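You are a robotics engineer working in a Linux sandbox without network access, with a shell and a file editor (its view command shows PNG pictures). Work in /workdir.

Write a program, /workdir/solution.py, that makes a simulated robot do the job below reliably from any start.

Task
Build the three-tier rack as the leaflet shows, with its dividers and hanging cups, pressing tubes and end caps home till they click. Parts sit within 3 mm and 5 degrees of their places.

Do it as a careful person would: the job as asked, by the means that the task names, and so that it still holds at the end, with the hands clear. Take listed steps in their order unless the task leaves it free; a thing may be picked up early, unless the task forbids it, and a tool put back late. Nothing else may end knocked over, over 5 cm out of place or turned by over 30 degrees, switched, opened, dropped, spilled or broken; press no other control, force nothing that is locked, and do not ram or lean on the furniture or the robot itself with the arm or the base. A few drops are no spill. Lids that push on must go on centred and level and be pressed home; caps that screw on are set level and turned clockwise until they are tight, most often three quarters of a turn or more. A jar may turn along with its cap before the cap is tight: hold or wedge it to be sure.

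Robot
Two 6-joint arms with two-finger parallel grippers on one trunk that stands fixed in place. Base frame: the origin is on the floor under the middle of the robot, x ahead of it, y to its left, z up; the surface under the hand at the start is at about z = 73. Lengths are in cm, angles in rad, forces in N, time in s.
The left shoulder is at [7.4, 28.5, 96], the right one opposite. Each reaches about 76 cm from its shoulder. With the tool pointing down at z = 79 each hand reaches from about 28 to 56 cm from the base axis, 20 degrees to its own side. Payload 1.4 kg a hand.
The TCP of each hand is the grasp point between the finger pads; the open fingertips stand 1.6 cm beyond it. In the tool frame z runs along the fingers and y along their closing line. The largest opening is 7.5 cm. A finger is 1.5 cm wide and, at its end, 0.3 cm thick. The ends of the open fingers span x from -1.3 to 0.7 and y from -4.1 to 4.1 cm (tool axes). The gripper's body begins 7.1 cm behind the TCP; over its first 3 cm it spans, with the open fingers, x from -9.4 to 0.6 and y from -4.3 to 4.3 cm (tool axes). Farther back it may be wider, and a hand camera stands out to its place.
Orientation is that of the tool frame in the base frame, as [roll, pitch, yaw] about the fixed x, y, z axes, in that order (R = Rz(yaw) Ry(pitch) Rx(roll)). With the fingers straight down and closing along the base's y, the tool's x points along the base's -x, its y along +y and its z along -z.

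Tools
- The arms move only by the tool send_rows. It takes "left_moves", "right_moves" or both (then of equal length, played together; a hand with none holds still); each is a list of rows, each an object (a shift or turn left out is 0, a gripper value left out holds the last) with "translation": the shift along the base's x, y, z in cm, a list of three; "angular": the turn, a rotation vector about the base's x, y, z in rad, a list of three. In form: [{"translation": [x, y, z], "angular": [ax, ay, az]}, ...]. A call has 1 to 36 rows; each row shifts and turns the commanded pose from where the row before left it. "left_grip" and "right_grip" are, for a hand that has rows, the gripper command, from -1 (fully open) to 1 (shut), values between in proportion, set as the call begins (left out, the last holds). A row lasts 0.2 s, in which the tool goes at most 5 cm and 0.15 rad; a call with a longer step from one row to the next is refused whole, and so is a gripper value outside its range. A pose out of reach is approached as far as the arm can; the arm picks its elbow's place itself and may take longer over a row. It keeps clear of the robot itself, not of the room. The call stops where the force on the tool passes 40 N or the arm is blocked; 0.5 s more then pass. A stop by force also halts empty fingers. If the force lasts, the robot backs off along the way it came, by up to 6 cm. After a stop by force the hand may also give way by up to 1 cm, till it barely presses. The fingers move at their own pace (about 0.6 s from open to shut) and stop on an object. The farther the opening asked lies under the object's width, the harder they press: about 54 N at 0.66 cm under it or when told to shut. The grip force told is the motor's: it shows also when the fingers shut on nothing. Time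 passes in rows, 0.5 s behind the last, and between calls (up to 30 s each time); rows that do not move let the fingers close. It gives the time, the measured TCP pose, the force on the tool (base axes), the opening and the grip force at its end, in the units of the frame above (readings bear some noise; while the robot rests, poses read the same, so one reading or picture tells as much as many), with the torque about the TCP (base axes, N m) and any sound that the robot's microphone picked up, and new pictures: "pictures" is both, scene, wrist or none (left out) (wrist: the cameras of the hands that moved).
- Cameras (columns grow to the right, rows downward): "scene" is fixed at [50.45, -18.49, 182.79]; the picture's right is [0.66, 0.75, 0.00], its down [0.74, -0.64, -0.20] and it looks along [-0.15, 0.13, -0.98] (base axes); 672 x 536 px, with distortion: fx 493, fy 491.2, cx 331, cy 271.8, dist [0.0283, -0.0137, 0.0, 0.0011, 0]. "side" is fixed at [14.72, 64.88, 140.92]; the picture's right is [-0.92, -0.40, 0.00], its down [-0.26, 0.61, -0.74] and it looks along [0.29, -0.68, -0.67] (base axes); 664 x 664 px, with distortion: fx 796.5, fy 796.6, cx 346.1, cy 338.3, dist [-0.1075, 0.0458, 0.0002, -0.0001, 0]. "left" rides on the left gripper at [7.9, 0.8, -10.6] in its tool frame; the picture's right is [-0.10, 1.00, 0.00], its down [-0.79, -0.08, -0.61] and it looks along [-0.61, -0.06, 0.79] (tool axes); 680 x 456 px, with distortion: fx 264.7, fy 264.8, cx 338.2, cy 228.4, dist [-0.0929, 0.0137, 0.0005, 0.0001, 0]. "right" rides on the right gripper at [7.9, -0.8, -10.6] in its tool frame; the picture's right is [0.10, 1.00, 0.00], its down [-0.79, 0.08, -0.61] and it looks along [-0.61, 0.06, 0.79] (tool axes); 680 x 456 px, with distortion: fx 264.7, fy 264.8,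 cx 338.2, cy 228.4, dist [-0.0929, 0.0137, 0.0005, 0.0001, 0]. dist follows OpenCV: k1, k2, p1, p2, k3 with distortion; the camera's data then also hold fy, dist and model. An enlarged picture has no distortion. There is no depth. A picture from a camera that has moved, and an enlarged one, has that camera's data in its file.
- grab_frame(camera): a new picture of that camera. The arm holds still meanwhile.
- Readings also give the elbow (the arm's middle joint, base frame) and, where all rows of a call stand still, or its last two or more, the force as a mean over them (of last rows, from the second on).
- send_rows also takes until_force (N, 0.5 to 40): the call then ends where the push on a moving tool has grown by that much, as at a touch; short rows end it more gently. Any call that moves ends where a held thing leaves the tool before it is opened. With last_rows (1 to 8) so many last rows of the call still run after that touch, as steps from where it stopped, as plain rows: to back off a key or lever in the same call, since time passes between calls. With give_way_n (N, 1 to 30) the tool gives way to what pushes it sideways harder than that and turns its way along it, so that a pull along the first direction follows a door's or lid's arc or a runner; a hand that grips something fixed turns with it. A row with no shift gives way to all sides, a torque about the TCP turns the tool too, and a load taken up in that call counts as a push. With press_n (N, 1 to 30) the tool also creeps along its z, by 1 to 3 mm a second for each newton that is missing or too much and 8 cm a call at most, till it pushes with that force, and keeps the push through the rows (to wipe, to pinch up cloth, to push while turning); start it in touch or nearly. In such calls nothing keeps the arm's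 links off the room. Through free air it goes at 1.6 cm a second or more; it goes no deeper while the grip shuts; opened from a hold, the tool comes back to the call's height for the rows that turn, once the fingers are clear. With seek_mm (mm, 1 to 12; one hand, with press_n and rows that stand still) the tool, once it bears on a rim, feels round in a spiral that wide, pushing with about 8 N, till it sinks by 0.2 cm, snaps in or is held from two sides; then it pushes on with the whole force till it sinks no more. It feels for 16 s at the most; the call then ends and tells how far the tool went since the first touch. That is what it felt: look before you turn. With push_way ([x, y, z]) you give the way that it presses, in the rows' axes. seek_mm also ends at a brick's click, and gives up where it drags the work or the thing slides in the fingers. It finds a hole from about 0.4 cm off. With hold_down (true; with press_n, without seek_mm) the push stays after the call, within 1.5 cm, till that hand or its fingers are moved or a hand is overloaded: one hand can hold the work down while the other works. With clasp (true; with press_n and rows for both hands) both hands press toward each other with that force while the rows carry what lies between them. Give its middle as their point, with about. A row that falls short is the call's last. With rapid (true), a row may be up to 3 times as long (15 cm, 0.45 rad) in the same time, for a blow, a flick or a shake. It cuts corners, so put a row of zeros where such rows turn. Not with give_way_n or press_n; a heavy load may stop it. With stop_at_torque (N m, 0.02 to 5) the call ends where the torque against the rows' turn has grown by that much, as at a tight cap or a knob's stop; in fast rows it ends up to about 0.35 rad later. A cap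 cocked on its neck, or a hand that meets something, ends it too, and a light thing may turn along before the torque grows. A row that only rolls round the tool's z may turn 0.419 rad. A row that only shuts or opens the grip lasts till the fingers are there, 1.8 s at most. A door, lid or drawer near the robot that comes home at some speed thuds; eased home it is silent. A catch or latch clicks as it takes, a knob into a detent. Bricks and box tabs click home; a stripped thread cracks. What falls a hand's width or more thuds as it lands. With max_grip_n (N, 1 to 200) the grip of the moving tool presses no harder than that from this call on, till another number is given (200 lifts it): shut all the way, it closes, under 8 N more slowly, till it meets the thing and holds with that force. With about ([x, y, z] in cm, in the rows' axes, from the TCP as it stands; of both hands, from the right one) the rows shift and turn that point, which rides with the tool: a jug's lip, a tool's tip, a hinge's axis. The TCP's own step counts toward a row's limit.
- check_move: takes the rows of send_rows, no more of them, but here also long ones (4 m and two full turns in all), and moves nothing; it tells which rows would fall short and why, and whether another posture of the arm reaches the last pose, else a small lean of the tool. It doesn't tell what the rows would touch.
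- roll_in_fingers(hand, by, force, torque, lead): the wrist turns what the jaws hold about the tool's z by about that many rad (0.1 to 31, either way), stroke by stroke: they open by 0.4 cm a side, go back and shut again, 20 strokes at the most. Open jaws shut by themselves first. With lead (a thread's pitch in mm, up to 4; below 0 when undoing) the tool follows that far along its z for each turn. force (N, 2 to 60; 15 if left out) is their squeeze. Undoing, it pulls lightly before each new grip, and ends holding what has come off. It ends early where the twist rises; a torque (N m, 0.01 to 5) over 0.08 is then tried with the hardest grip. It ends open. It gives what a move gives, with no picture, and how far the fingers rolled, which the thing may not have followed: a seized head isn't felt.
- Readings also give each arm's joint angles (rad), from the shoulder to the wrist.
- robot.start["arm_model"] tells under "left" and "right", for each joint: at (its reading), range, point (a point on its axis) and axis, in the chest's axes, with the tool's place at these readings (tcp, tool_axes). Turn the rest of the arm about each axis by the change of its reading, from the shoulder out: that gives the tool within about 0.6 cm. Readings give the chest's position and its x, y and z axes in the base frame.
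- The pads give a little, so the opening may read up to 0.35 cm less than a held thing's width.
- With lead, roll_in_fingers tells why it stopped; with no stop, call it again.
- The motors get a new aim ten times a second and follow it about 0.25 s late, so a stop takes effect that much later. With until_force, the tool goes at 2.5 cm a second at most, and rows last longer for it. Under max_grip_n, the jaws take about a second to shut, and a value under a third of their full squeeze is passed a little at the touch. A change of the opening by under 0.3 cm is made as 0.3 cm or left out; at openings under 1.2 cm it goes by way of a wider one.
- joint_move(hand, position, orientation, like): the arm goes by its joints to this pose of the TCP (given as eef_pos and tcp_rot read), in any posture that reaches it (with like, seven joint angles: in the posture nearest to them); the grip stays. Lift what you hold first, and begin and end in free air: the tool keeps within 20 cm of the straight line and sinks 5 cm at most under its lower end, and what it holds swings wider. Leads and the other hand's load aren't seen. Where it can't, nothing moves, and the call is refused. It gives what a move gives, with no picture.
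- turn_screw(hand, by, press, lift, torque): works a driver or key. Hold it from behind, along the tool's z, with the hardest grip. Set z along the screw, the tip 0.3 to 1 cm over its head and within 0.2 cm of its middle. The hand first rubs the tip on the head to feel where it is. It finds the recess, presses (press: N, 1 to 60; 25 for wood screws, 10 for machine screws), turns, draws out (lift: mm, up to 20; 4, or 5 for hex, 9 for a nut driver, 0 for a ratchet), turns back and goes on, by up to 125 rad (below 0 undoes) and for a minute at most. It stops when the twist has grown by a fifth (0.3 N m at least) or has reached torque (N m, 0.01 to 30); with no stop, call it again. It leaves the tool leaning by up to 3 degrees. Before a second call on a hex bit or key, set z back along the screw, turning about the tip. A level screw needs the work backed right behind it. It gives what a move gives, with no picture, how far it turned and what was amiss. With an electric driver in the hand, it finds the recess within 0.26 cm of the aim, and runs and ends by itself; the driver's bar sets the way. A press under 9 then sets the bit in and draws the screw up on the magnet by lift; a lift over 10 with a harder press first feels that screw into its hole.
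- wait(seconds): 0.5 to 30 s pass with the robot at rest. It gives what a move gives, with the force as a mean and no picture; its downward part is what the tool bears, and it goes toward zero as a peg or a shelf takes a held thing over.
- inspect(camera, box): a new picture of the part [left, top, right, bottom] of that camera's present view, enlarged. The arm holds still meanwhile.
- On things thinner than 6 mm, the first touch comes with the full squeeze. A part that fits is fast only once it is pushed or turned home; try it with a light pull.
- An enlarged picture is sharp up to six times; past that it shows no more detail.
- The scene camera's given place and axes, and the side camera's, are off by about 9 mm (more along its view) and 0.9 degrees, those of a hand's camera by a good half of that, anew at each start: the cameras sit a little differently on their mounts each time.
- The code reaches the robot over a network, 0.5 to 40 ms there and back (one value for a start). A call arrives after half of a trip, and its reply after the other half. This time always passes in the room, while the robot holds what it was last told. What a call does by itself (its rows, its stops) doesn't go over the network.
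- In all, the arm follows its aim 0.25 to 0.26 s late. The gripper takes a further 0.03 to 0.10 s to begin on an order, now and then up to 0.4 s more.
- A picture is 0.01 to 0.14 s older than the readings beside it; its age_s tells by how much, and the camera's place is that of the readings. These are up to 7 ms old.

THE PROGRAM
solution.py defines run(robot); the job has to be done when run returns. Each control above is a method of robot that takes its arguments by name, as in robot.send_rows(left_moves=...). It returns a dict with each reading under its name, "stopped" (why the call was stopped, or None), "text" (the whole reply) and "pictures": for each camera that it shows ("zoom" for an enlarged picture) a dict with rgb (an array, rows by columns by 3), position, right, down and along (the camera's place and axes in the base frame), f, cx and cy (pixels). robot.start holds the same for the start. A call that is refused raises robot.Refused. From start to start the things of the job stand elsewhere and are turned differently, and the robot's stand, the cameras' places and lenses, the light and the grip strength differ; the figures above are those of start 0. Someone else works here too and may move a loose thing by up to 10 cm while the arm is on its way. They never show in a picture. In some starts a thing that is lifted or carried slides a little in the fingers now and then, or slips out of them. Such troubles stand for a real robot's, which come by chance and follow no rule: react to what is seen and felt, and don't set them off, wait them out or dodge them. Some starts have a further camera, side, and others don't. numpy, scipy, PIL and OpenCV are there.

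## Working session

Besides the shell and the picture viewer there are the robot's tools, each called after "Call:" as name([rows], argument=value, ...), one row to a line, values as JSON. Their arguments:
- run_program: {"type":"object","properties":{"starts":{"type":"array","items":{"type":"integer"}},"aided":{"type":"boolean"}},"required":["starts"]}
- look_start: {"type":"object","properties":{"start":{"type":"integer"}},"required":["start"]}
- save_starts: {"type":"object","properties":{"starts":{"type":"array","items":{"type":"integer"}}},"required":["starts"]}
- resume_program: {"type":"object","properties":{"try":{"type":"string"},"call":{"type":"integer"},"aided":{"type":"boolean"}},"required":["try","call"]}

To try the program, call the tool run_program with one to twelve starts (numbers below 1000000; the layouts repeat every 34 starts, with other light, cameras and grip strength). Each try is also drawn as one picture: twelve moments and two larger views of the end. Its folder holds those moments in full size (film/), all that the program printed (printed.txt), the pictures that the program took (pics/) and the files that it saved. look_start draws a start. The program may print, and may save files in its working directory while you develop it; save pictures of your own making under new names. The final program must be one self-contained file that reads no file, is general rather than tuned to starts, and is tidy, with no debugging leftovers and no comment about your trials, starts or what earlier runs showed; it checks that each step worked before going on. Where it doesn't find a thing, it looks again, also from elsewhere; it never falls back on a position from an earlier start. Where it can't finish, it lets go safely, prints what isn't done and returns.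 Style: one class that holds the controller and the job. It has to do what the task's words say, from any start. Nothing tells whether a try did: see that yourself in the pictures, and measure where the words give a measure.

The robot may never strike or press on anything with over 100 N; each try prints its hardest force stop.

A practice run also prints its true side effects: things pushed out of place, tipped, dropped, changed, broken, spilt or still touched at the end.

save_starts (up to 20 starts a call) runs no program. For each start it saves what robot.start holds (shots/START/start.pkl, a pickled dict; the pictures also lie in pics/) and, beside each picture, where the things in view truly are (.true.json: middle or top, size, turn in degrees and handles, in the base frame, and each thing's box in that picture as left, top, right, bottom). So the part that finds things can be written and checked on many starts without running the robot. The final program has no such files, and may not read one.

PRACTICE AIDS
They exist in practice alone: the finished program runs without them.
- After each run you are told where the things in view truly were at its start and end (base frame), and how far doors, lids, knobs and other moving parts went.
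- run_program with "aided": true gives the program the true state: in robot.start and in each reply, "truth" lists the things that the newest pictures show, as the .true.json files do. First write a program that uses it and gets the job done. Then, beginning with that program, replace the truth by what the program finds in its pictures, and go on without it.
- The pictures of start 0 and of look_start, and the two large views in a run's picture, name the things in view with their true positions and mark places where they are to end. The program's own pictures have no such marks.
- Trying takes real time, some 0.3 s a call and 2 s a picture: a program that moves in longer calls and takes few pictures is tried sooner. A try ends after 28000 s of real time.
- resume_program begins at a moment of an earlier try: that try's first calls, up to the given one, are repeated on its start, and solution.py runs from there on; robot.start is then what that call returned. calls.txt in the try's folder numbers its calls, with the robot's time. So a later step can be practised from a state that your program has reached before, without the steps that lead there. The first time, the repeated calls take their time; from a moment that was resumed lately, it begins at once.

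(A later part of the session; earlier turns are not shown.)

```bash
cd /workdir; cat dev/src/a_geom.py dev/src/b_vis.py
```

```text
"""Builds the three-tier rack with two arms.

Every part has an edge model. The models are fitted to the pictures, and a
Kalman filter joins the fits into one estimate of the parts, the cameras'
mounts and the arms' joint errors. Each part is picked up, lined up by sight,
pressed home and checked. Lengths are in cm, angles in rad, forces in N.
"""
from contextlib import suppress
from functools import cache
from itertools import product
from types import SimpleNamespace

import cv2
import numpy as np
from numpy.linalg import inv, norm
from scipy.sparse.csgraph import dijkstra
from scipy.spatial import ConvexHull
from scipy.spatial.transform import Rotation

DEG = np.pi / 180
UP = np.array([0., 0., 1.])
TABLE, MAT = 73.6, (18.0, 43.0)
Record = type("Record", (SimpleNamespace,), {"__eq__": object.__eq__})


# ---------------------------------------------------------------- poses

def unit(v):
    return v / (norm(v, axis=-1, keepdims=True) + 1e-12)


def pose(place=(0, 0, 0), turn=(0, 0, 0)):
    """The 4 x 4 matrix of a place and a rotation vector."""
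    T = np.eye(4)
    T[:3, :3] = cv2.Rodrigues(np.array(turn, float))[0]
    T[:3, 3] = place
    return T


def frame(axes, place):
    """The 4 x 4 matrix of a place and three axes, made orthonormal."""
    return pose(place, Rotation.from_matrix(np.transpose(axes)).as_rotvec())


def twist(T):
    """Place and rotation vector of a pose, as six numbers."""
    return np.r_[T[:3, 3], Rotation.from_matrix(T[:3, :3]).as_rotvec()]


def gap(A, B):
    """The shift and the turn that lead from pose A to pose B."""
    return B[:3, 3] - A[:3, 3], Rotation.from_matrix(B[:3, :3] @ A[:3, :3].T).as_rotvec()


def shifted(T, by):
    return pose(by) @ T


def apply(T, points):
    return np.asarray(points) @ T[:3, :3].T + T[:3, 3]


def carried(poses, points):
    """The points as each of many poses places them."""
    return points @ poses[:, :3, :3].transpose(0, 2, 1) + poses[:, None, :3, 3]


def adjoint(T):
    R = T[:3, :3]
    return np.block([[R, np.cross(T[:3, 3], R.T).T], [np.zeros((3, 3)), R]])


def downward(yaw, tilt):
    """Tool axes: fingers down, then leant forward by tilt, facing yaw."""
    return pose(turn=yaw * UP) @ pose(turn=(0, np.pi - tilt, 0))


# ---------------------------------------------------------------- shapes

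def ring(radius, z, centre=(0, 0), count=32):
    angle = np.arange(count) * 2 * np.pi / count
    return np.c_[centre + radius * np.c_[np.cos(angle), np.sin(angle)], np.full(count, z)]


def rounded(a, b, radius, z, centre=(0, 0)):
    """A rectangle of half sides a and b with round corners."""
    angle = (np.arange(4)[:, None] + np.linspace(0, 1, 5)).ravel() * np.pi / 2
    corner = np.repeat([(1, 1), (-1, 1), (-1, -1), (1, -1)], 5, 0) * (a - radius, b - radius)
    return np.c_[centre + corner + radius * np.c_[np.cos(angle), np.sin(angle)], np.full(20, z)]


def loft(rings, pitch=0.22):
    """Points on the convex edges of the skin through the rings.

    A row holds the point, the normals of its two faces, whether the edge is
    sharp, and the point at which its visibility is tested.
    """
    V = np.array(rings)
    W = np.roll(V, -1, 1)
    normal = unit(np.cross(W[:-1] - V[1:], W[1:] - V[:-1]))
    middle = (V[:-1] + V[1:] + W[:-1] + W[1:]) / 4
    around = V[1:-1], W[1:-1], normal[:-1], normal[1:], middle[1:] - middle[:-1]
    across = V[:-1], V[1:], np.roll(normal, 1, 1), normal, middle - np.roll(middle, 1, 1)
    A, B, n1, n2, step = (np.r_[a.reshape(-1, 3), b.reshape(-1, 3)] for a, b in zip(around, across))
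    bend = (n1 * n2).sum(1)
    convex = ((n2 - n1) * step).sum(1) > 1e-4
    count = np.maximum(np.round(norm(B - A, axis=1) / pitch), 1).astype(int) * convex
    i = np.repeat(np.arange(len(A)), count)
    t = (np.arange(len(i)) - (np.cumsum(count) - count)[i] + 0.5) / count[i]
    P = A[i] + t[:, None] * (B - A)[i]
    return np.c_[P, n1[i], n2[i], bend[i] < np.cos(35 * DEG), P]


def corners(low, high):
    return np.array(list(product(*zip(low, high))), float)


def solid(points):
    """The convex hull of points, as bounding planes and as a bounding box."""
    low, high = points.min(0), points.max(0)
    return Record(planes=np.unique(ConvexHull(points).equations.round(4), axis=0), points=points,
                  centre=(low + high) / 2, half=(high - low) / 2)


def skin(points, pitch):
    """Points about a pitch apart all over the convex hull of points."""
    cloud = [points]
    for triangle in points[ConvexHull(points).simplices]:
        n = int(2 * norm(triangle - np.roll(triangle, 1, 0), axis=1).max() / pitch) + 1
        cloud.append(np.array([(i, j, n - i - j) for i in range(n + 1) for j in range(n + 1 - i)]) @ triangle / n)
    cloud = np.vstack(cloud)
    return cloud[np.unique((cloud / pitch).round(), axis=0, return_index=True)[1]]


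def shape(edges, *bodies):
    """Edges to be fitted, and convex bodies that hide and obstruct."""
    points = np.vstack(bodies)
    low, high = points.min(0), points.max(0)
    return Record(edges=np.vstack(edges or [np.zeros((0, 13))]), solids=[solid(body) for body in bodies],
                  box=corners(low, high), centre=(low + high) / 2, points=points)


def fence(T, low, high):
    """A box to keep off, as a (pose, shape) pair."""
    return T, shape([], corners(low, high))


def block(a, b, low, high, centre=(0, 0)):
    square = np.array([(1, 1), (-1, 1), (-1, -1), (1, -1)])
    return [np.c_[centre + square * (a, b) * k, np.full(4, z)]
            for k, z in ((0, low), (1, low), (1, high), (0, high))]


def walls(a, b, thick, height):
    """The floor and the four walls of an open box, as convex bodies."""
    wall = [corners((a - thick, 0.3 - b, 0), (a, b - 0.3, height)),
            corners((0.3 - a, b - thick, 0), (a - 0.3, b, height))]
    floor = corners((0.3 - a, 0.3 - b, 0), (a - 0.3, b - 0.3, 0.3))
    return wall + [w * (-1, -1, 1) for w in wall] + [floor]


def turned(*sections):
    """A round part from the (radius, height) outlines of its convex sections."""
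    outline = [point for section in sections for point in section]
    outline = [(0, outline[0][1])] + outline + [(0, outline[-1][1])]
    return shape([loft([ring(r, z) for r, z in outline], 0.15)],
                 *(np.vstack([ring(r, z, count=8) for r, z in section]) for section in sections))


TRAY_HEIGHT, TRAY_FLOOR = 3.6, 0.4
SOCKETS = [(x * 8.975, y * 4.0) for x, y in product((1, -1), repeat=2)]


def tray_shape():
    """Its origin is the middle of the bottom; the long walls run along x."""
    a, b, thick, top = 8.0, 5.5, 0.25, TRAY_HEIGHT
    edges = [loft([rounded(a - 1, b - 1, 0.6, 0), rounded(a, b, 0.6, 0), rounded(a, b, 0.6, top - 0.03),
                   rounded(a - thick, b - thick, 0.35, top - 0.03),
                   rounded(a - thick, b - thick, 0.35, TRAY_FLOOR)], 0.3)]
    edges[0] = edges[0][(abs(edges[0][:, 0]) < a - 0.1) | (abs(abs(edges[0][:, 1]) - 4) > 0.9)]
    bodies = walls(a, b, thick, top - 0.03)
    for centre in SOCKETS:
        outline = (0.765, 0), (1.175, 0), (1.175, top), (0.765, top), (0.57, top - 0.18), (0.57, 2)
        socket = loft([ring(r, z, centre) for r, z in outline])
        socket[socket[:, 2] > top - 0.2, 12] = top
        edges.append(socket[abs(socket[:, 0]) > a + 0.1])
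        bodies.append(np.r_[ring(1.175, 0, centre, 10), ring(1.175, top, centre, 10)])
    return shape(edges, *bodies)


def tube_shape(length):
    """Its origin is the middle of the lower shoulder."""
    return turned([(0.33, -1.5), (0.55, -1.27), (0.55, 0)], [(0.8, 0), (0.8, length)],
                  [(0.55, length), (0.55, length + 0.8), (0.3, length + 1.2)])


def cap_shape():
    """Its origin is the middle of the head's underside; the dome shows no creases."""
    cap = turned([(0.38, -1.2), (0.55, -1.0), (0.55, 0)], [(1.05, 0), (1.05, 1.2), (0.85, 1.6), (0.4, 1.8)])
    cap.edges[cap.edges[:, 2] > 0.5, 9] = 0
    return cap


def cup_shape():
    """Its origin is the middle of the bottom; the hook is on the +y side."""
    a, b, thick, rim, top = 2.5, 1.69, 0.23, 4.54, 4.84
    body = [rounded(a - 1, b - 1, 0.48, 0), rounded(a, b, 0.48, 0), rounded(a, b, 0.48, rim),
            rounded(a - thick, b - thick, 0.25, rim), rounded(a - thick, b - thick, 0.25, 0.3)]
    roof, lip = block(1.41, 0.48, top - 0.25, top, (0, 1.925)), block(1.41, 0.13, 3, top - 0.25, (0, 2.275))
    hook = np.r_[loft(roof, 0.1), loft(lip, 0.1)]
    hook = hook[(abs(hook[:, 2] - top + 0.25) > 0.01) | (hook[:, 1] < 2.1)]
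    hook = hook[(hook[:, 2] > 3.6) | (hook[:, 1] > 2.4)]
    return shape([loft(body, 0.15), hook], *walls(a, b, thick, rim), np.vstack(roof), np.vstack(lip))


def slab_shape(a, b, height, bevel=0):
    rings = block(a - bevel, b - bevel, bevel, height - bevel)
    return shape([loft(rings)], corners((-a, -b, 0), (a, b, height)))


FINGER = [(-4.55, 1.02, -4.76, 1.72), (-1.4, 0.83, -2.73, 0.63), (0.2, 0.71, -1.72, 0.41), (1.55, 0.63, -0.49, 0.28)]


def finger_rings(width):
    """Sections of the +y finger, from FINGER's height, two sides and thickness."""
    return [np.array([(near, width / 2 + thick, z), (far, width / 2 + 0.3 * thick, z),
                      (far, width / 2, z), (near, width / 2, z)]) for z, near, far, thick in FINGER]


def finger_edges(width):
    """The fingers' outline as their own camera sees it."""
    rings = finger_rings(width)
    edges = loft(rings + [np.tile(rings[-1].mean(0), (4, 1))], 0.1)
    x, y, z = edges[:, :3].T
    edges = edges[np.where(x > 0, y > width / 2 + 0.01, z > -2.5)]
    return np.r_[edges, edges * np.r_[np.tile((1, -1, 1), 3), 1, 1, -1, 1]]


@cache
def hand_shape(width, side):
    """Fingers, gripper body, wrist motors, and last the camera on its stick."""
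    y = width / 2
    rings = [corners((-9.5, y, -7.6), (1.0, y + 2.7, -6))] + finger_rings(width)
    rings[1][1, 1] = y + 1.9
    finger = [np.r_[rings[0], rings[1]], np.r_[rings[1], rings[2]],
              np.r_[rings[2], rings[4], rings[4] + (0, 0, 0.05)]]
    return shape([], *finger, *(f * (1, -1, 1) for f in finger),
                 corners((-9.5, -4.6, -9.4), (1.0, 4.6, -6.8)), corners((-7.6, -3.3, -22), (-1.2, 3.3, -9)),
                 corners((-2, side * 0.8 - 0.7, -13.5), (8, side * 0.8 + 0.7, -12)),
                 corners((6.9, side * 0.8 - 1.4, -14.1), (10.3, side * 0.8 + 1.4, -10.6)))


@cache
def hand_skin(side):
    """Points on the shut hand, and how each moves as the fingers open."""
    points = [skin(s.points, pitch) for s, pitch in zip(hand_shape(0, side).solids, (2, 1.2, 0.6) * 2 + (2.5, 3, 2, 2))]
    opening = np.repeat([0.5] * 3 + [-0.5] * 3 + [0] * 4, list(map(len, points)))
    return np.vstack(points), opening[:, None] * (0, 1, 0)


# ---------------------------------------------------------------- pictures

def lens(picture):
    """A picture with its lens data; camera points map to it by project."""
    rgb = picture["rgb"]
    return Record(rgb=rgb, size=np.array(rgb.shape[1::-1]), dist=picture.get("dist"), blurs={},
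                  f=np.array([picture["f"], picture.get("fy", picture["f"])]),
                  c=np.array([picture["cx"], picture["cy"]]) - 0.5)


def camera_pose(picture):
    return frame([picture[k] for k in ("right", "down", "along")], picture["position"])


def project(view, points):
    u = points[..., :2] / np.maximum(points[..., 2:], 0.5)
    if view.dist is not None:
        k1, k2, p1, p2 = view.dist[:4]
        x, y = u[..., 0], u[..., 1]
        r2 = np.minimum(x * x + y * y, 4)
        k = 1 + k1 * r2 + k2 * r2 * r2
        u = np.stack([x * k + 2 * p1 * x * y + p2 * (r2 + 2 * x * x),
                      y * k + 2 * p2 * x * y + p1 * (r2 + 2 * y * y)], -1)
    return u * view.f + view.c


GAMMA = 1.8


def blurred(view, sigma):
    if sigma not in view.blurs:
        view.blurs[sigma] = cv2.GaussianBlur(((view.rgb.astype(np.float32) + 20) / 128) ** GAMMA, (0, 0), sigma)
    return view.blurs[sigma]


def sample(image, pixels):
    pixels = pixels.astype(np.float32)
    return cv2.remap(image, pixels[..., 0], pixels[..., 1], cv2.INTER_LINEAR,
                     borderMode=cv2.BORDER_REPLICATE)


def hidden(points, blockers):
    """Which points, in camera axes, lie behind a (pose, solids) blocker."""
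    out = np.zeros(len(points), bool)
    rays = unit(points)
    for T, solids in blockers:
        centres = apply(T, [s.centre for s in solids])
        radii = norm([s.half for s in solids], axis=1)
        near = (rays @ centres.T) ** 2 > (centres ** 2).sum(1) - radii ** 2
        for k in np.flatnonzero(near.any(0)):
            i = np.flatnonzero(near[:, k] & ~out)
            normals = solids[k].planes[:, :3] @ T[:3, :3].T
            room = normals @ T[:3, 3] - solids[k].planes[:, 3] - 0.04
            rate = points[i] @ normals.T
            t = room / np.where(abs(rate) < 1e-9, 1e-9, rate)
            out[i] = np.where(rate < 0, t, 0).max(1) < np.where(rate >= 0, t, 1).min(1)
    return out


def outline(view, T, edges, up, blockers=()):
    """The edge points that show when the shape has pose T in camera axes.

    Each gets its normal in the picture, and the side that should be the
    brighter one because it faces up (0 where that is unknown).
    """
    eye = unit(inv(T)[:3, 3] - edges[:, :3])
    a, b = (eye * edges[:, 3:6]).sum(1), (eye * edges[:, 6:9]).sum(1)
    keep = np.where(edges[:, 9] > 0, np.maximum(a, b) > 0.03, a * b < 0)
    X = apply(T, edges[:, :3])
    u = project(view, X[keep])
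    keep[keep] = (X[keep, 2] > 2) & (u > 4).all(1) & (u < view.size - 5).all(1)
    keep[keep] = ~hidden(apply(T, edges[keep, 10:]), blockers)
    edges, X, a, b = edges[keep], X[keep], a[keep], b[keep]
    tangent = unit(np.cross(edges[:, 3:6], edges[:, 6:9])) @ T[:3, :3].T
    tangent = unit(project(view, X + 0.02 * tangent) - project(view, X))
    l1, l2 = edges[:, 3:6] @ up, edges[:, 6:9] @ up
    light = np.where(a > 0.1, l1, 0.6 * (l2 < 0.6) * l2 / 0.6) - np.where(b > 0.1, l2, (l1 < 0.6) * l1)
    return Record(points=edges[:, :3], normals=tangent[:, ::-1] * (1, -1), kept=keep,
                  bright=np.sign(light) * (abs(light) > 0.25) * edges[:, 9])


def find_edges(view, pixels, line, reach):
    """Offset and contrast of the likeliest picture edge along each normal."""
    sigma = 0.8 if reach < 4 else 1.2 if reach < 8 else 1.8
    steps = np.arange(-reach - 2, reach + 3)
    path = pixels[:, None] + steps[:, None] * line.normals[:, None]
    side = 2 * sigma * line.normals[:, None, ::-1] * (1, -1)
    strips = [sample(blurred(view, sigma), path + k * side) for k in (-1, 0, 1)]
    total = sum(strips)
    light = total.mean(1, keepdims=True) / 3 * GAMMA
    slope = (total[:, 2:] - total[:, :-2]) / 6 / light
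    skew = (strips[2] - strips[0])[:, 1:-1] / (4 * sigma) / light
    strength = np.sqrt((slope ** 2).mean(-1)) * sigma
    merit = strength - 1.5 * np.sqrt((skew ** 2).mean(-1)) * sigma
    merit *= np.where(line.bright[:, None] * slope.mean(-1) < 0, 0.3, 1)
    peak = (strength[:, 1:-1] >= strength[:, :-2]) & (strength[:, 1:-1] > strength[:, 2:])
    merit = np.clip(merit[:, 1:-1], 0, 0.05) * peak
    best = (merit * np.exp(-1.4 * (steps[2:-2] / reach) ** 2)).argmax(1)
    rows = np.arange(len(pixels))
    a, b, c = (strength[rows, best + k] for k in range(3))
    fine = np.clip((a - c) / np.minimum(2 * (a - 2 * b + c), -1e-6), -0.5, 0.5)
    return best - reach + fine, merit[rows, best]


def edge_maps(view, shrink):
    """Edge strength for 16 signed and 8 unsigned directions, spread a little."""
    key = "maps", shrink
    if key not in view.blurs:
        image = cv2.resize(cv2.log(blurred(view, 1.2)) / GAMMA, None, fx=1 / shrink, fy=1 / shrink,
                           interpolation=cv2.INTER_AREA)
        gx, gy = (cv2.Sobel(image, -1, *order, scale=1 / 8) for order in ((1, 0), (0, 1)))
        xx, yy, xy = (gx * gx).mean(-1), (gy * gy).mean(-1), (gx * gy).mean(-1)
        size = np.sqrt(np.hypot(xx - yy, 2 * xy))
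        angle = np.arctan2(2 * xy, xx - yy) / 2
        angle += np.pi * (gx.mean(-1) * np.cos(angle) + gy.mean(-1) * np.sin(angle) < 0)
        sector, size = angle * 8 / np.pi, size ** 2 / (size ** 2 + 0.02 ** 2)
        maps = [size * np.clip(1.7 - abs((sector - k + 8) % 16 - 8), 0, 1) for k in range(16)]
        maps += [maps[k] + maps[k + 8] for k in range(8)]
        view.blurs[key] = np.stack([cv2.GaussianBlur(cv2.dilate(m.astype(np.float32), None), (0, 0), 0.8)
                                    for m in maps])
    return view.blurs[key]


def edge_score(view, shrink, points, line, pick):
    """Mean edge strength under each set of camera points."""
    maps = edge_maps(view, shrink)
    normals, bright = line.normals[pick], line.bright[pick]
    sector = np.round(np.arctan2(normals[:, 1], normals[:, 0]) * 8 / np.pi).astype(int)
    sector = np.where(bright == 0, 16 + sector % 8, (sector + 8 * (bright < 0)) % 16)
    u = np.floor((project(view, points) + 0.5) / shrink).astype(int)
    return maps[sector, u[..., 1].clip(0, maps.shape[1] - 1), u[..., 0].clip(0, maps.shape[2] - 1)].mean(-1)


def coarse_search(view, T, cov, line, blur):
    """The best twist out of rounds of random ones, drawn ever closer."""
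    rng = np.random.default_rng(0)
    pick = rng.permutation(len(line.points))[:130]
    root = np.linalg.cholesky(cov)
    draws = 1.3 * rng.normal(size=(3000 if blur > 12 else 600, 6))
    for shrink in (8, 6, 4, 4, 2, 2)[0 if blur > 30 else 2 if blur > 8 else 4:]:
        x = draws @ root.T
        turn = T[:3, :3] @ Rotation.from_rotvec(x[:, 3:]).as_matrix()
        points = line.points[pick] @ turn.transpose(0, 2, 1) + apply(T, x[:, :3])[:, None]
        score = edge_score(view, shrink, points, line, pick) - 0.002 * (draws ** 2).sum(1)
        best = draws[np.argsort(-score)[:25]]
        spread = 0.4 * np.cov(best.T) + 0.0004 * np.eye(6)
        draws = np.r_[best, best[rng.integers(0, 12, 700)] + rng.multivariate_normal(np.zeros(6), spread, 700)]
    return root @ draws[0]


def pixel_rates(view, T, line):
    """The edge points' pixels, and their motion along the normals per twist."""
    X = apply(T, line.points)
    u = project(view, X)
    rate = np.stack([((project(view, X + 1e-3 * e) - u) * line.normals).sum(1) for e in np.eye(3)], 1)
    rate = 1e3 * rate @ T[:3, :3]
    return u, np.c_[rate, np.cross(line.points, rate)]


def fit_shape(view, prior, cov, edges, up, blockers):
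    """Fits a shape's pose in camera axes, given a prior and its covariance.

    blockers(T) lists what may hide the shape when it has pose T. The result
    holds the share of edge points that were found, and what the picture says
    about the twist from the prior, in information form.
    """
    line = outline(view, prior, edges, up, blockers(prior))
    if len(line.points) < 25:
        return None
    cov = cov + 1e-8 * np.eye(6)
    rates = pixel_rates(view, prior, line)[1]
    blur = np.sqrt(((rates @ cov) * rates).sum(1).mean())
    x = coarse_search(view, prior, cov, line, blur) if blur > 2 else np.zeros(6)
    T = prior @ pose(x[:3], x[3:])
    for stage, reach in enumerate((7, 5, 4, 3, 3)):
        if stage == 3 or (stage == 0 and blur > 2):
            line = outline(view, T, edges, up, blockers(T))
            if len(line.points) < 25:
                return None
        u, rates = pixel_rates(view, T, line)
        offset, merit = find_edges(view, u, line, reach)
        x, step = twist(inv(prior) @ T), np.zeros(6)
        for _ in range(4):
            miss = offset - rates @ step
            weight = np.minimum(merit / 0.02, 1) ** 2 / (1 + (miss / (0.2 * reach)) ** 2) ** 1.5
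            weight /= 1.5 + len(weight) / 150
            info = (rates.T * weight) @ rates
            pull = (rates.T * weight) @ (offset + rates @ x)
            step = np.linalg.solve(info + inv(cov), pull) - x
        T = T @ pose(step[:3], step[3:])
    found = (abs(offset - rates @ step) < 1.6) & (merit > 0.005)
    x = x + step
    return Record(T=T, info=info, pull=pull, quality=found.mean(), found=found, line=line,
                  surprise=np.sqrt(x @ inv(cov) @ x), blur=blur)


def better(fit, other):
    """By how much a fit finds more edge points than another, both in share and in number."""
    return min(fit.quality, fit.found.sum() / len(other.found)) - other.quality


TINTS = {"mat": (0, 0, 0), "shade": (0, 0, -0.12), "wood": (0.23, -0.3, 0.02), "cream": (0.04, -0.08, 0.13),
         "white": (0.08, -0.12, 0.02), "green": (-0.23, -0.16, 0.04), "pink": (0.33, 0.05, 0.08),
         "yellow": (0.22, -0.62, -0.02), "blue": (-0.1, 0.1, -0.03), "purple": (0.15, 0.24, -0.05)}


def tints(view):
    """For each pixel, red and blue against green, and a little of the brightness."""
    logs = cv2.log(cv2.GaussianBlur(view.rgb.astype(np.float32) + 4, (0, 0), 0.7))
    return logs @ np.float32([(1, 0, 0.08), (-1, -1, 0.08), (0, 1, 0.08)])


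def likeness(view, tint):
    """For each pixel, the odds that it has this tint rather than another, given the mat's grey."""
    if tint not in view.blurs:
        seen = tints(view) - view.eye.grey
        odds = {name: 1 / (0.002 + ((seen - np.float32(t)) ** 2).sum(-1)) ** 3 for name, t in TINTS.items()}
        view.blurs[tint] = sum(odds[name] for name in tint.split()) / sum(odds.values())
    return view.blurs[tint]


def silhouette(view, things):
    """The pixels that (pose, solids) things cover."""
    mask = np.zeros(view.size[::-1], np.uint8)
    for T, solids in things:
        for X in (apply(T, s.points) for s in solids):
            if X[:, 2].min() > 1:
                u = project(view, X).clip(-2000, 3000) * 8
                cv2.fillConvexPoly(mask, cv2.convexHull(u.round().astype(np.int32)), 1, shift=3)
    return mask > 0


def raster(a, b, z=0.0, step=0.4):
    """A level grid of points with half sides a and b."""
    return np.stack(np.broadcast_arrays(np.arange(-a, a, step)[:, None], np.arange(-b, b, step), z), -1)


def patches(image, sides, yaws, rim):
    """For each pixel, how much brighter than its rim a rectangle there is at best, and at which yaw."""
    half = int(norm(sides) / 2 + rim + 1)
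    x, y = np.mgrid[-half:half + 1, -half:half + 1]
    scores = []
    for yaw in yaws:
        w = (x + 1j * y) * np.exp(-1j * yaw)
        out = np.maximum(abs(w.real) - sides[0] / 2, abs(w.imag) - sides[1] / 2)
        inner, outer = (out < 0) & (out > -rim), (out > 0) & (out < rim)
        scores.append(cv2.filter2D(image, -1, inner / inner.sum() - outer / outer.sum(),
                                   borderType=cv2.BORDER_CONSTANT))
    return np.max(scores, 0), yaws[np.argmax(scores, 0)]
```

```bash
cd /workdir; cat dev/src/c_arm.py dev/src/d_parts.py
```

```text
# ---------------------------------------------------------------- arms

JOINTS = [0, 1, 3, 4, 5, 6]


def screw(point, axis):
    S = np.zeros((4, 4))
    S[:3] = np.c_[np.cross(np.eye(3), axis), np.cross(point, axis)]
    return S


def links(screws, q):
    """How far each of the six links has moved at joint angles q."""
    T, moved = np.eye(4), []
    for S, angle in zip(screws, np.moveaxis(q, -1, 0)):
        angle = angle[..., None, None]
        T = T @ (np.eye(4) + np.sin(angle) * S + (1 - np.cos(angle)) * S @ S)
        moved.append(T)
    return moved


def arm_model(start, name):
    """The joints and the tool of an arm, with all joints at zero."""
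    model, chest = start["arm_model"][name], np.array(start["chest position"])
    at, limits, points, axes = (np.array(model[k])[JOINTS] for k in ("at", "range", "point", "axis"))
    back = links(map(screw, points + chest, unit(axes)), -at)
    points = np.array([apply(T, p) for T, p in zip(back, points + chest)])
    axes = np.round([T[:3, :3] @ a for T, a in zip(back, axes)])
    home = back[-1] @ frame(model["tool_axes"], model["tcp"] + chest)
    home[:3, :3] = home[:3, :3].round()
    screws = list(map(screw, points, axes))
    points[4, 0] = points[5, 0]
    return Record(name=name, side=-axes[0, 2], limits=limits, points=points, home=home, screws=screws)


def forward(arm, q):
    return links(arm.screws, q)[-1] @ arm.home


def inverse(arm, T):
    """Joint angles for tool poses T; out of reach, the elbow comes out straight."""
    move, s = T @ inv(arm.home), arm.side
    wrist = move[..., :3, :3] @ arm.points[4] + move[..., :3, 3] - arm.points[0]
    yaw = np.arctan2(wrist[..., 1], wrist[..., 0])
    M = Rotation.from_rotvec(-yaw[..., None] * UP).as_matrix() @ move[..., :3, :3]
    pitch = np.arctan2(-s * M[..., 0, 1], -s * M[..., 2, 1])
    shoulder, upper, fore, last = np.diff(arm.points[:5], axis=0) @ (1j, 0, 1)
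    span = wrist[..., 2] + 1j * norm(wrist[..., :2], axis=-1) - shoulder - last * np.exp(1j * pitch)
    cosine = (abs(span) ** 2 - abs(upper) ** 2 - abs(fore) ** 2) / abs(2 * upper * fore)
    elbow = np.arccos(cosine.clip(-1, 1)) - np.angle(fore / upper)
    lean = np.angle(span / (upper + fore * np.exp(1j * elbow)))
    return np.stack([-s * yaw, lean, elbow, np.angle(np.exp(1j * (pitch - lean - elbow))),
                     np.arccos(M[..., 1, 1].clip(-1, 1)),
                     np.arctan2(-s * M[..., 1, 0], s * M[..., 1, 2])], -1)


def joint_rates(arm, q):
    """The tool's twist about the base's origin per unit of each joint angle."""
    S = [T @ S @ inv(T) for T, S in zip(links(arm.screws, q), arm.screws)]
    return np.array(S)[:, (0, 1, 2, 2, 0, 1), (3, 3, 3, 1, 2, 0)].T


def strain(arm, q):
    """Grows as joints near their limits or the elbow straightens; 1 or more is out of reach."""
    low, high = arm.limits.T + [(0, 0, 0.45, 0, 0.25, 0), (0, 0, 0, 0, -0.25, 0)]
    return np.clip(1.2 - np.minimum(q - low, high - q) / 0.35, 0, None).max(-1) ** 2


def limb_shapes(arm):
    """Upper arm, forearm and wrist link, with all joints at zero."""
    ball = corners((-3.4, -4, -3.4), (3.4, 4, 3.4))
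    shoulder, elbow, pitch, wrist = arm.points[1:5, None] + ball
    bodies = (shoulder, elbow), (elbow, pitch), (pitch, wrist - (5.5, 0, 0), wrist)
    return [shape([], np.vstack(body)) for body in bodies]


def clearance(points, obstacles, reach=3.0):
    """How far, up to reach, each point keeps off the (pose, shape) obstacles."""
    flat = points.reshape(-1, 3)
    x, y, z = flat.T.copy()
    room = np.full(len(flat), reach, float)
    for T, body in obstacles:
        box = apply(T, body.box)
        low, high = box.min(0) - reach, box.max(0) + reach
        i = np.flatnonzero((x > low[0]) & (x < high[0]) & (y > low[1]) & (y < high[1])
                           & (z > low[2]) & (z < high[2]))
        local = apply(inv(T), flat[i]).T
        for s in body.solids if len(i) else ():
            d = abs(local - s.centre[:, None]) - s.half[:, None]
            room[i] = np.minimum(room[i], norm(np.maximum(d, 0), axis=0) + np.minimum(d.max(0), 0))
    return room.reshape(points.shape[:-1])


# ---------------------------------------------------------------- the kit

HOOKS = [pose((x, 7.2, TRAY_HEIGHT - 4.62), np.pi * UP) for x in (-4, 4)]


def grasps(places, yaws, tilts, width, deep=0.3, cost=0.0, turn=(0, 0, 0), play=2.0):
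    """(tool pose, width, opening, cost) for each place, which lies deep beyond the TCP."""
    return [(pose(place, np.multiply(turn, DEG)) @ downward(yaw * DEG, tilt * DEG) @ pose((0, 0, -deep)),
             width, width + play, cost + ((tilt - 15) / 60) ** 2)
            for place, yaw, tilt in product(places, yaws, tilts)]


def kind(body, turns, holds, way, force, rest=np.eye(4), ribs=(), tight=2):
    """A kind of part.

    turns are the poses in which it looks the same, and holds its grasps. It
    goes into its seat through the poses of way, and clicks at less than force
    if that is not zero. On that way it needs a fine aim along its first tight
    axes. By itself it lies on the mat as rest has it.
    """
    points, opening = hand_skin(1)
    own = [(np.eye(4), body), *ribs]
    holds = [hold for hold in holds
             if clearance(apply(hold[0], points + opening * (hold[1] + 1.2)), own).min() > 0.3]
    tools, widths, openings, costs = map(np.array, zip(*holds))
    return dict(shape=body, skin=skin(body.points, 1.0), turns=np.array(turns), way=way, force=force,
                rest=rest, tight=tight, grasps=Record(tools=tools, widths=widths, openings=openings, costs=costs))


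def spins(count):
    return [pose(turn=UP * 2 * np.pi * k / count) for k in range(count)]


def raised(*heights):
    return [pose(height * UP) for height in heights]


def on_side(radius, middle):
    return pose((-middle, 0, radius), (0, np.pi / 2, 0))


def tray_kind(ribs, between):
    """It is taken by an end wall, or by a long wall between the dividers' ribs."""
    tilts = range(-20, 51, 10)
    holds = grasps([(7.875, 0, 2.7)], (90, -90), tilts, 0.25)
    for x, (sign, yaw) in product(between, ((1, 0), (-1, 180))):
        holds += grasps([(sign * x, 5.375, 2.7)], [yaw], tilts, 0.25, cost=abs(x) / 10)
    ribs = [fence(pose((x, 5, 0)), (-0.55, -1, 0), (0.55, 0.3, 3.4)) for x in ribs]
    return kind(tray_shape(), spins(2), holds, raised(1.9, 0.2), 0, ribs=ribs)


def tube_kind(length):
    holds = grasps([(0, 0, length - 2)], [0], range(-60, 91, 10), 1.6)
    holds += grasps([(0, 0, length - 2), (0, 0, length / 2)], [0], range(-90, 91, 10), 1.6, 1.05, 1.0)
    return kind(tube_shape(length), spins(24), holds, raised(2.1, 0.6), 32, on_side(0.8, length / 2))


def cap_kind():
    """It is taken by its head; lying in a tight spot, also with little play or by its two ends."""
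    holds = []
    for tilt in range(-50, 91, 10):
        low = 0.6 * np.cos(tilt * DEG) + 0.6 * abs(np.sin(tilt * DEG))
        holds += grasps([(0, 0, 0.3 + low)], [0], [tilt], 2.1, 1.0)
        holds += grasps([(0, 0, 0.3 + low)], [0], [tilt], 2.1, 1.15, 1.5, play=0.9) if tilt > 20 else []
    for play, cost in (2, 1), (0.9, 2):
        holds += grasps([(0, 0, 0.3)], (0, 180), [0], 3.0, 1.15, cost, (90, 0, 0), play)
    return kind(cap_shape(), spins(24), holds, raised(1.8, 0.4), 32, on_side(1.05, 0.6))


def divider_kind():
    """It has little play, so one corner goes in first and feels for the wall."""
    holds = grasps([(0, 0, 3)], [90], range(-30, 61, 10), 0.4)
    holds += grasps([(0, -2.5, 3)], [90], range(20, 61, 10), 0.4, cost=0.5)
    way = [pose((0, -y, z), (tilt * DEG, 0, 0)) @ pose((0, 5.15, 0)) for y, z, tilt in
           ((5.0, 3.8, 8), (5.0, 2.0, 8), (5.5, 2.0, 8), (5.5, 1.9, 0), (5.25, 0.2, 0))]
    return kind(slab_shape(0.2, 5.15, 4, 0.03), spins(2), holds, way, 0, on_side(0.2, 2), tight=1)


def cup_kind():
    tilts = range(-30, 61, 10)
    holds = grasps([(0, -0.3, 3.5)], (90, -90), tilts, 5.0)
    for sign in (1, -1):
        holds += grasps([(-0.6 * sign, -1.575, 4.0)], [90 - 90 * sign], tilts, 0.25, cost=0.5)
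        holds += grasps([(x, -0.35 * sign, 4.0) for x in (2.385, -2.385)], [90 * sign], tilts, 0.25, 0.9, 1.0)
    way = [pose(place) for place in ((0, -1.2, 2.3), (0, 0.25, 2.3), (0, 0.25, 0.7), (0, -0.05, 0.2))]
    return kind(cup_shape(), spins(1), holds, way, 0, tight=1)


def holder_kind(a, height, floor, turn, carries):
    """Its edges leave out what its four parts may hide."""
    body, places = slab_shape(a, 9.2, height), np.array([-6.9, -2.3, 2.3, 6.9])
    body.edges = body.edges[abs(body.edges[:, 1, None] - places).min(1) > 1]
    return dict(shape=body, turns=spins(2), rest=np.eye(4), carries=carries,
                slots=np.array([pose((0, y, floor), turn * UP) for y in places]))


def kit():
    """Each kind of part with its number and its tint, in the order in which to look for them."""
    return {"green tray": (1, "green", tray_kind([0], (2.8, -3.6))), "pink tray": (1, "pink", tray_kind([0], (2.8, -3.6))),
            "cream tray": (1, "cream white", tray_kind((-2.7, 2.7), [-0.5])), "cup": (2, "purple", cup_kind()),
            "holder": (3, "wood", holder_kind(2.2, 1.8, 1.8, 0, ["white tube", "blue tube", "cap"])),
            "divider holder": (1, "wood yellow", holder_kind(2.5, 1.6, 0.6, np.pi / 2, ["divider"])),
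            "divider": (4, "yellow", divider_kind()), "blue tube": (4, "blue", tube_kind(7.5)),
            "white tube": (4, "cream white", tube_kind(10)), "cap": (4, "cream", cap_kind())}
```

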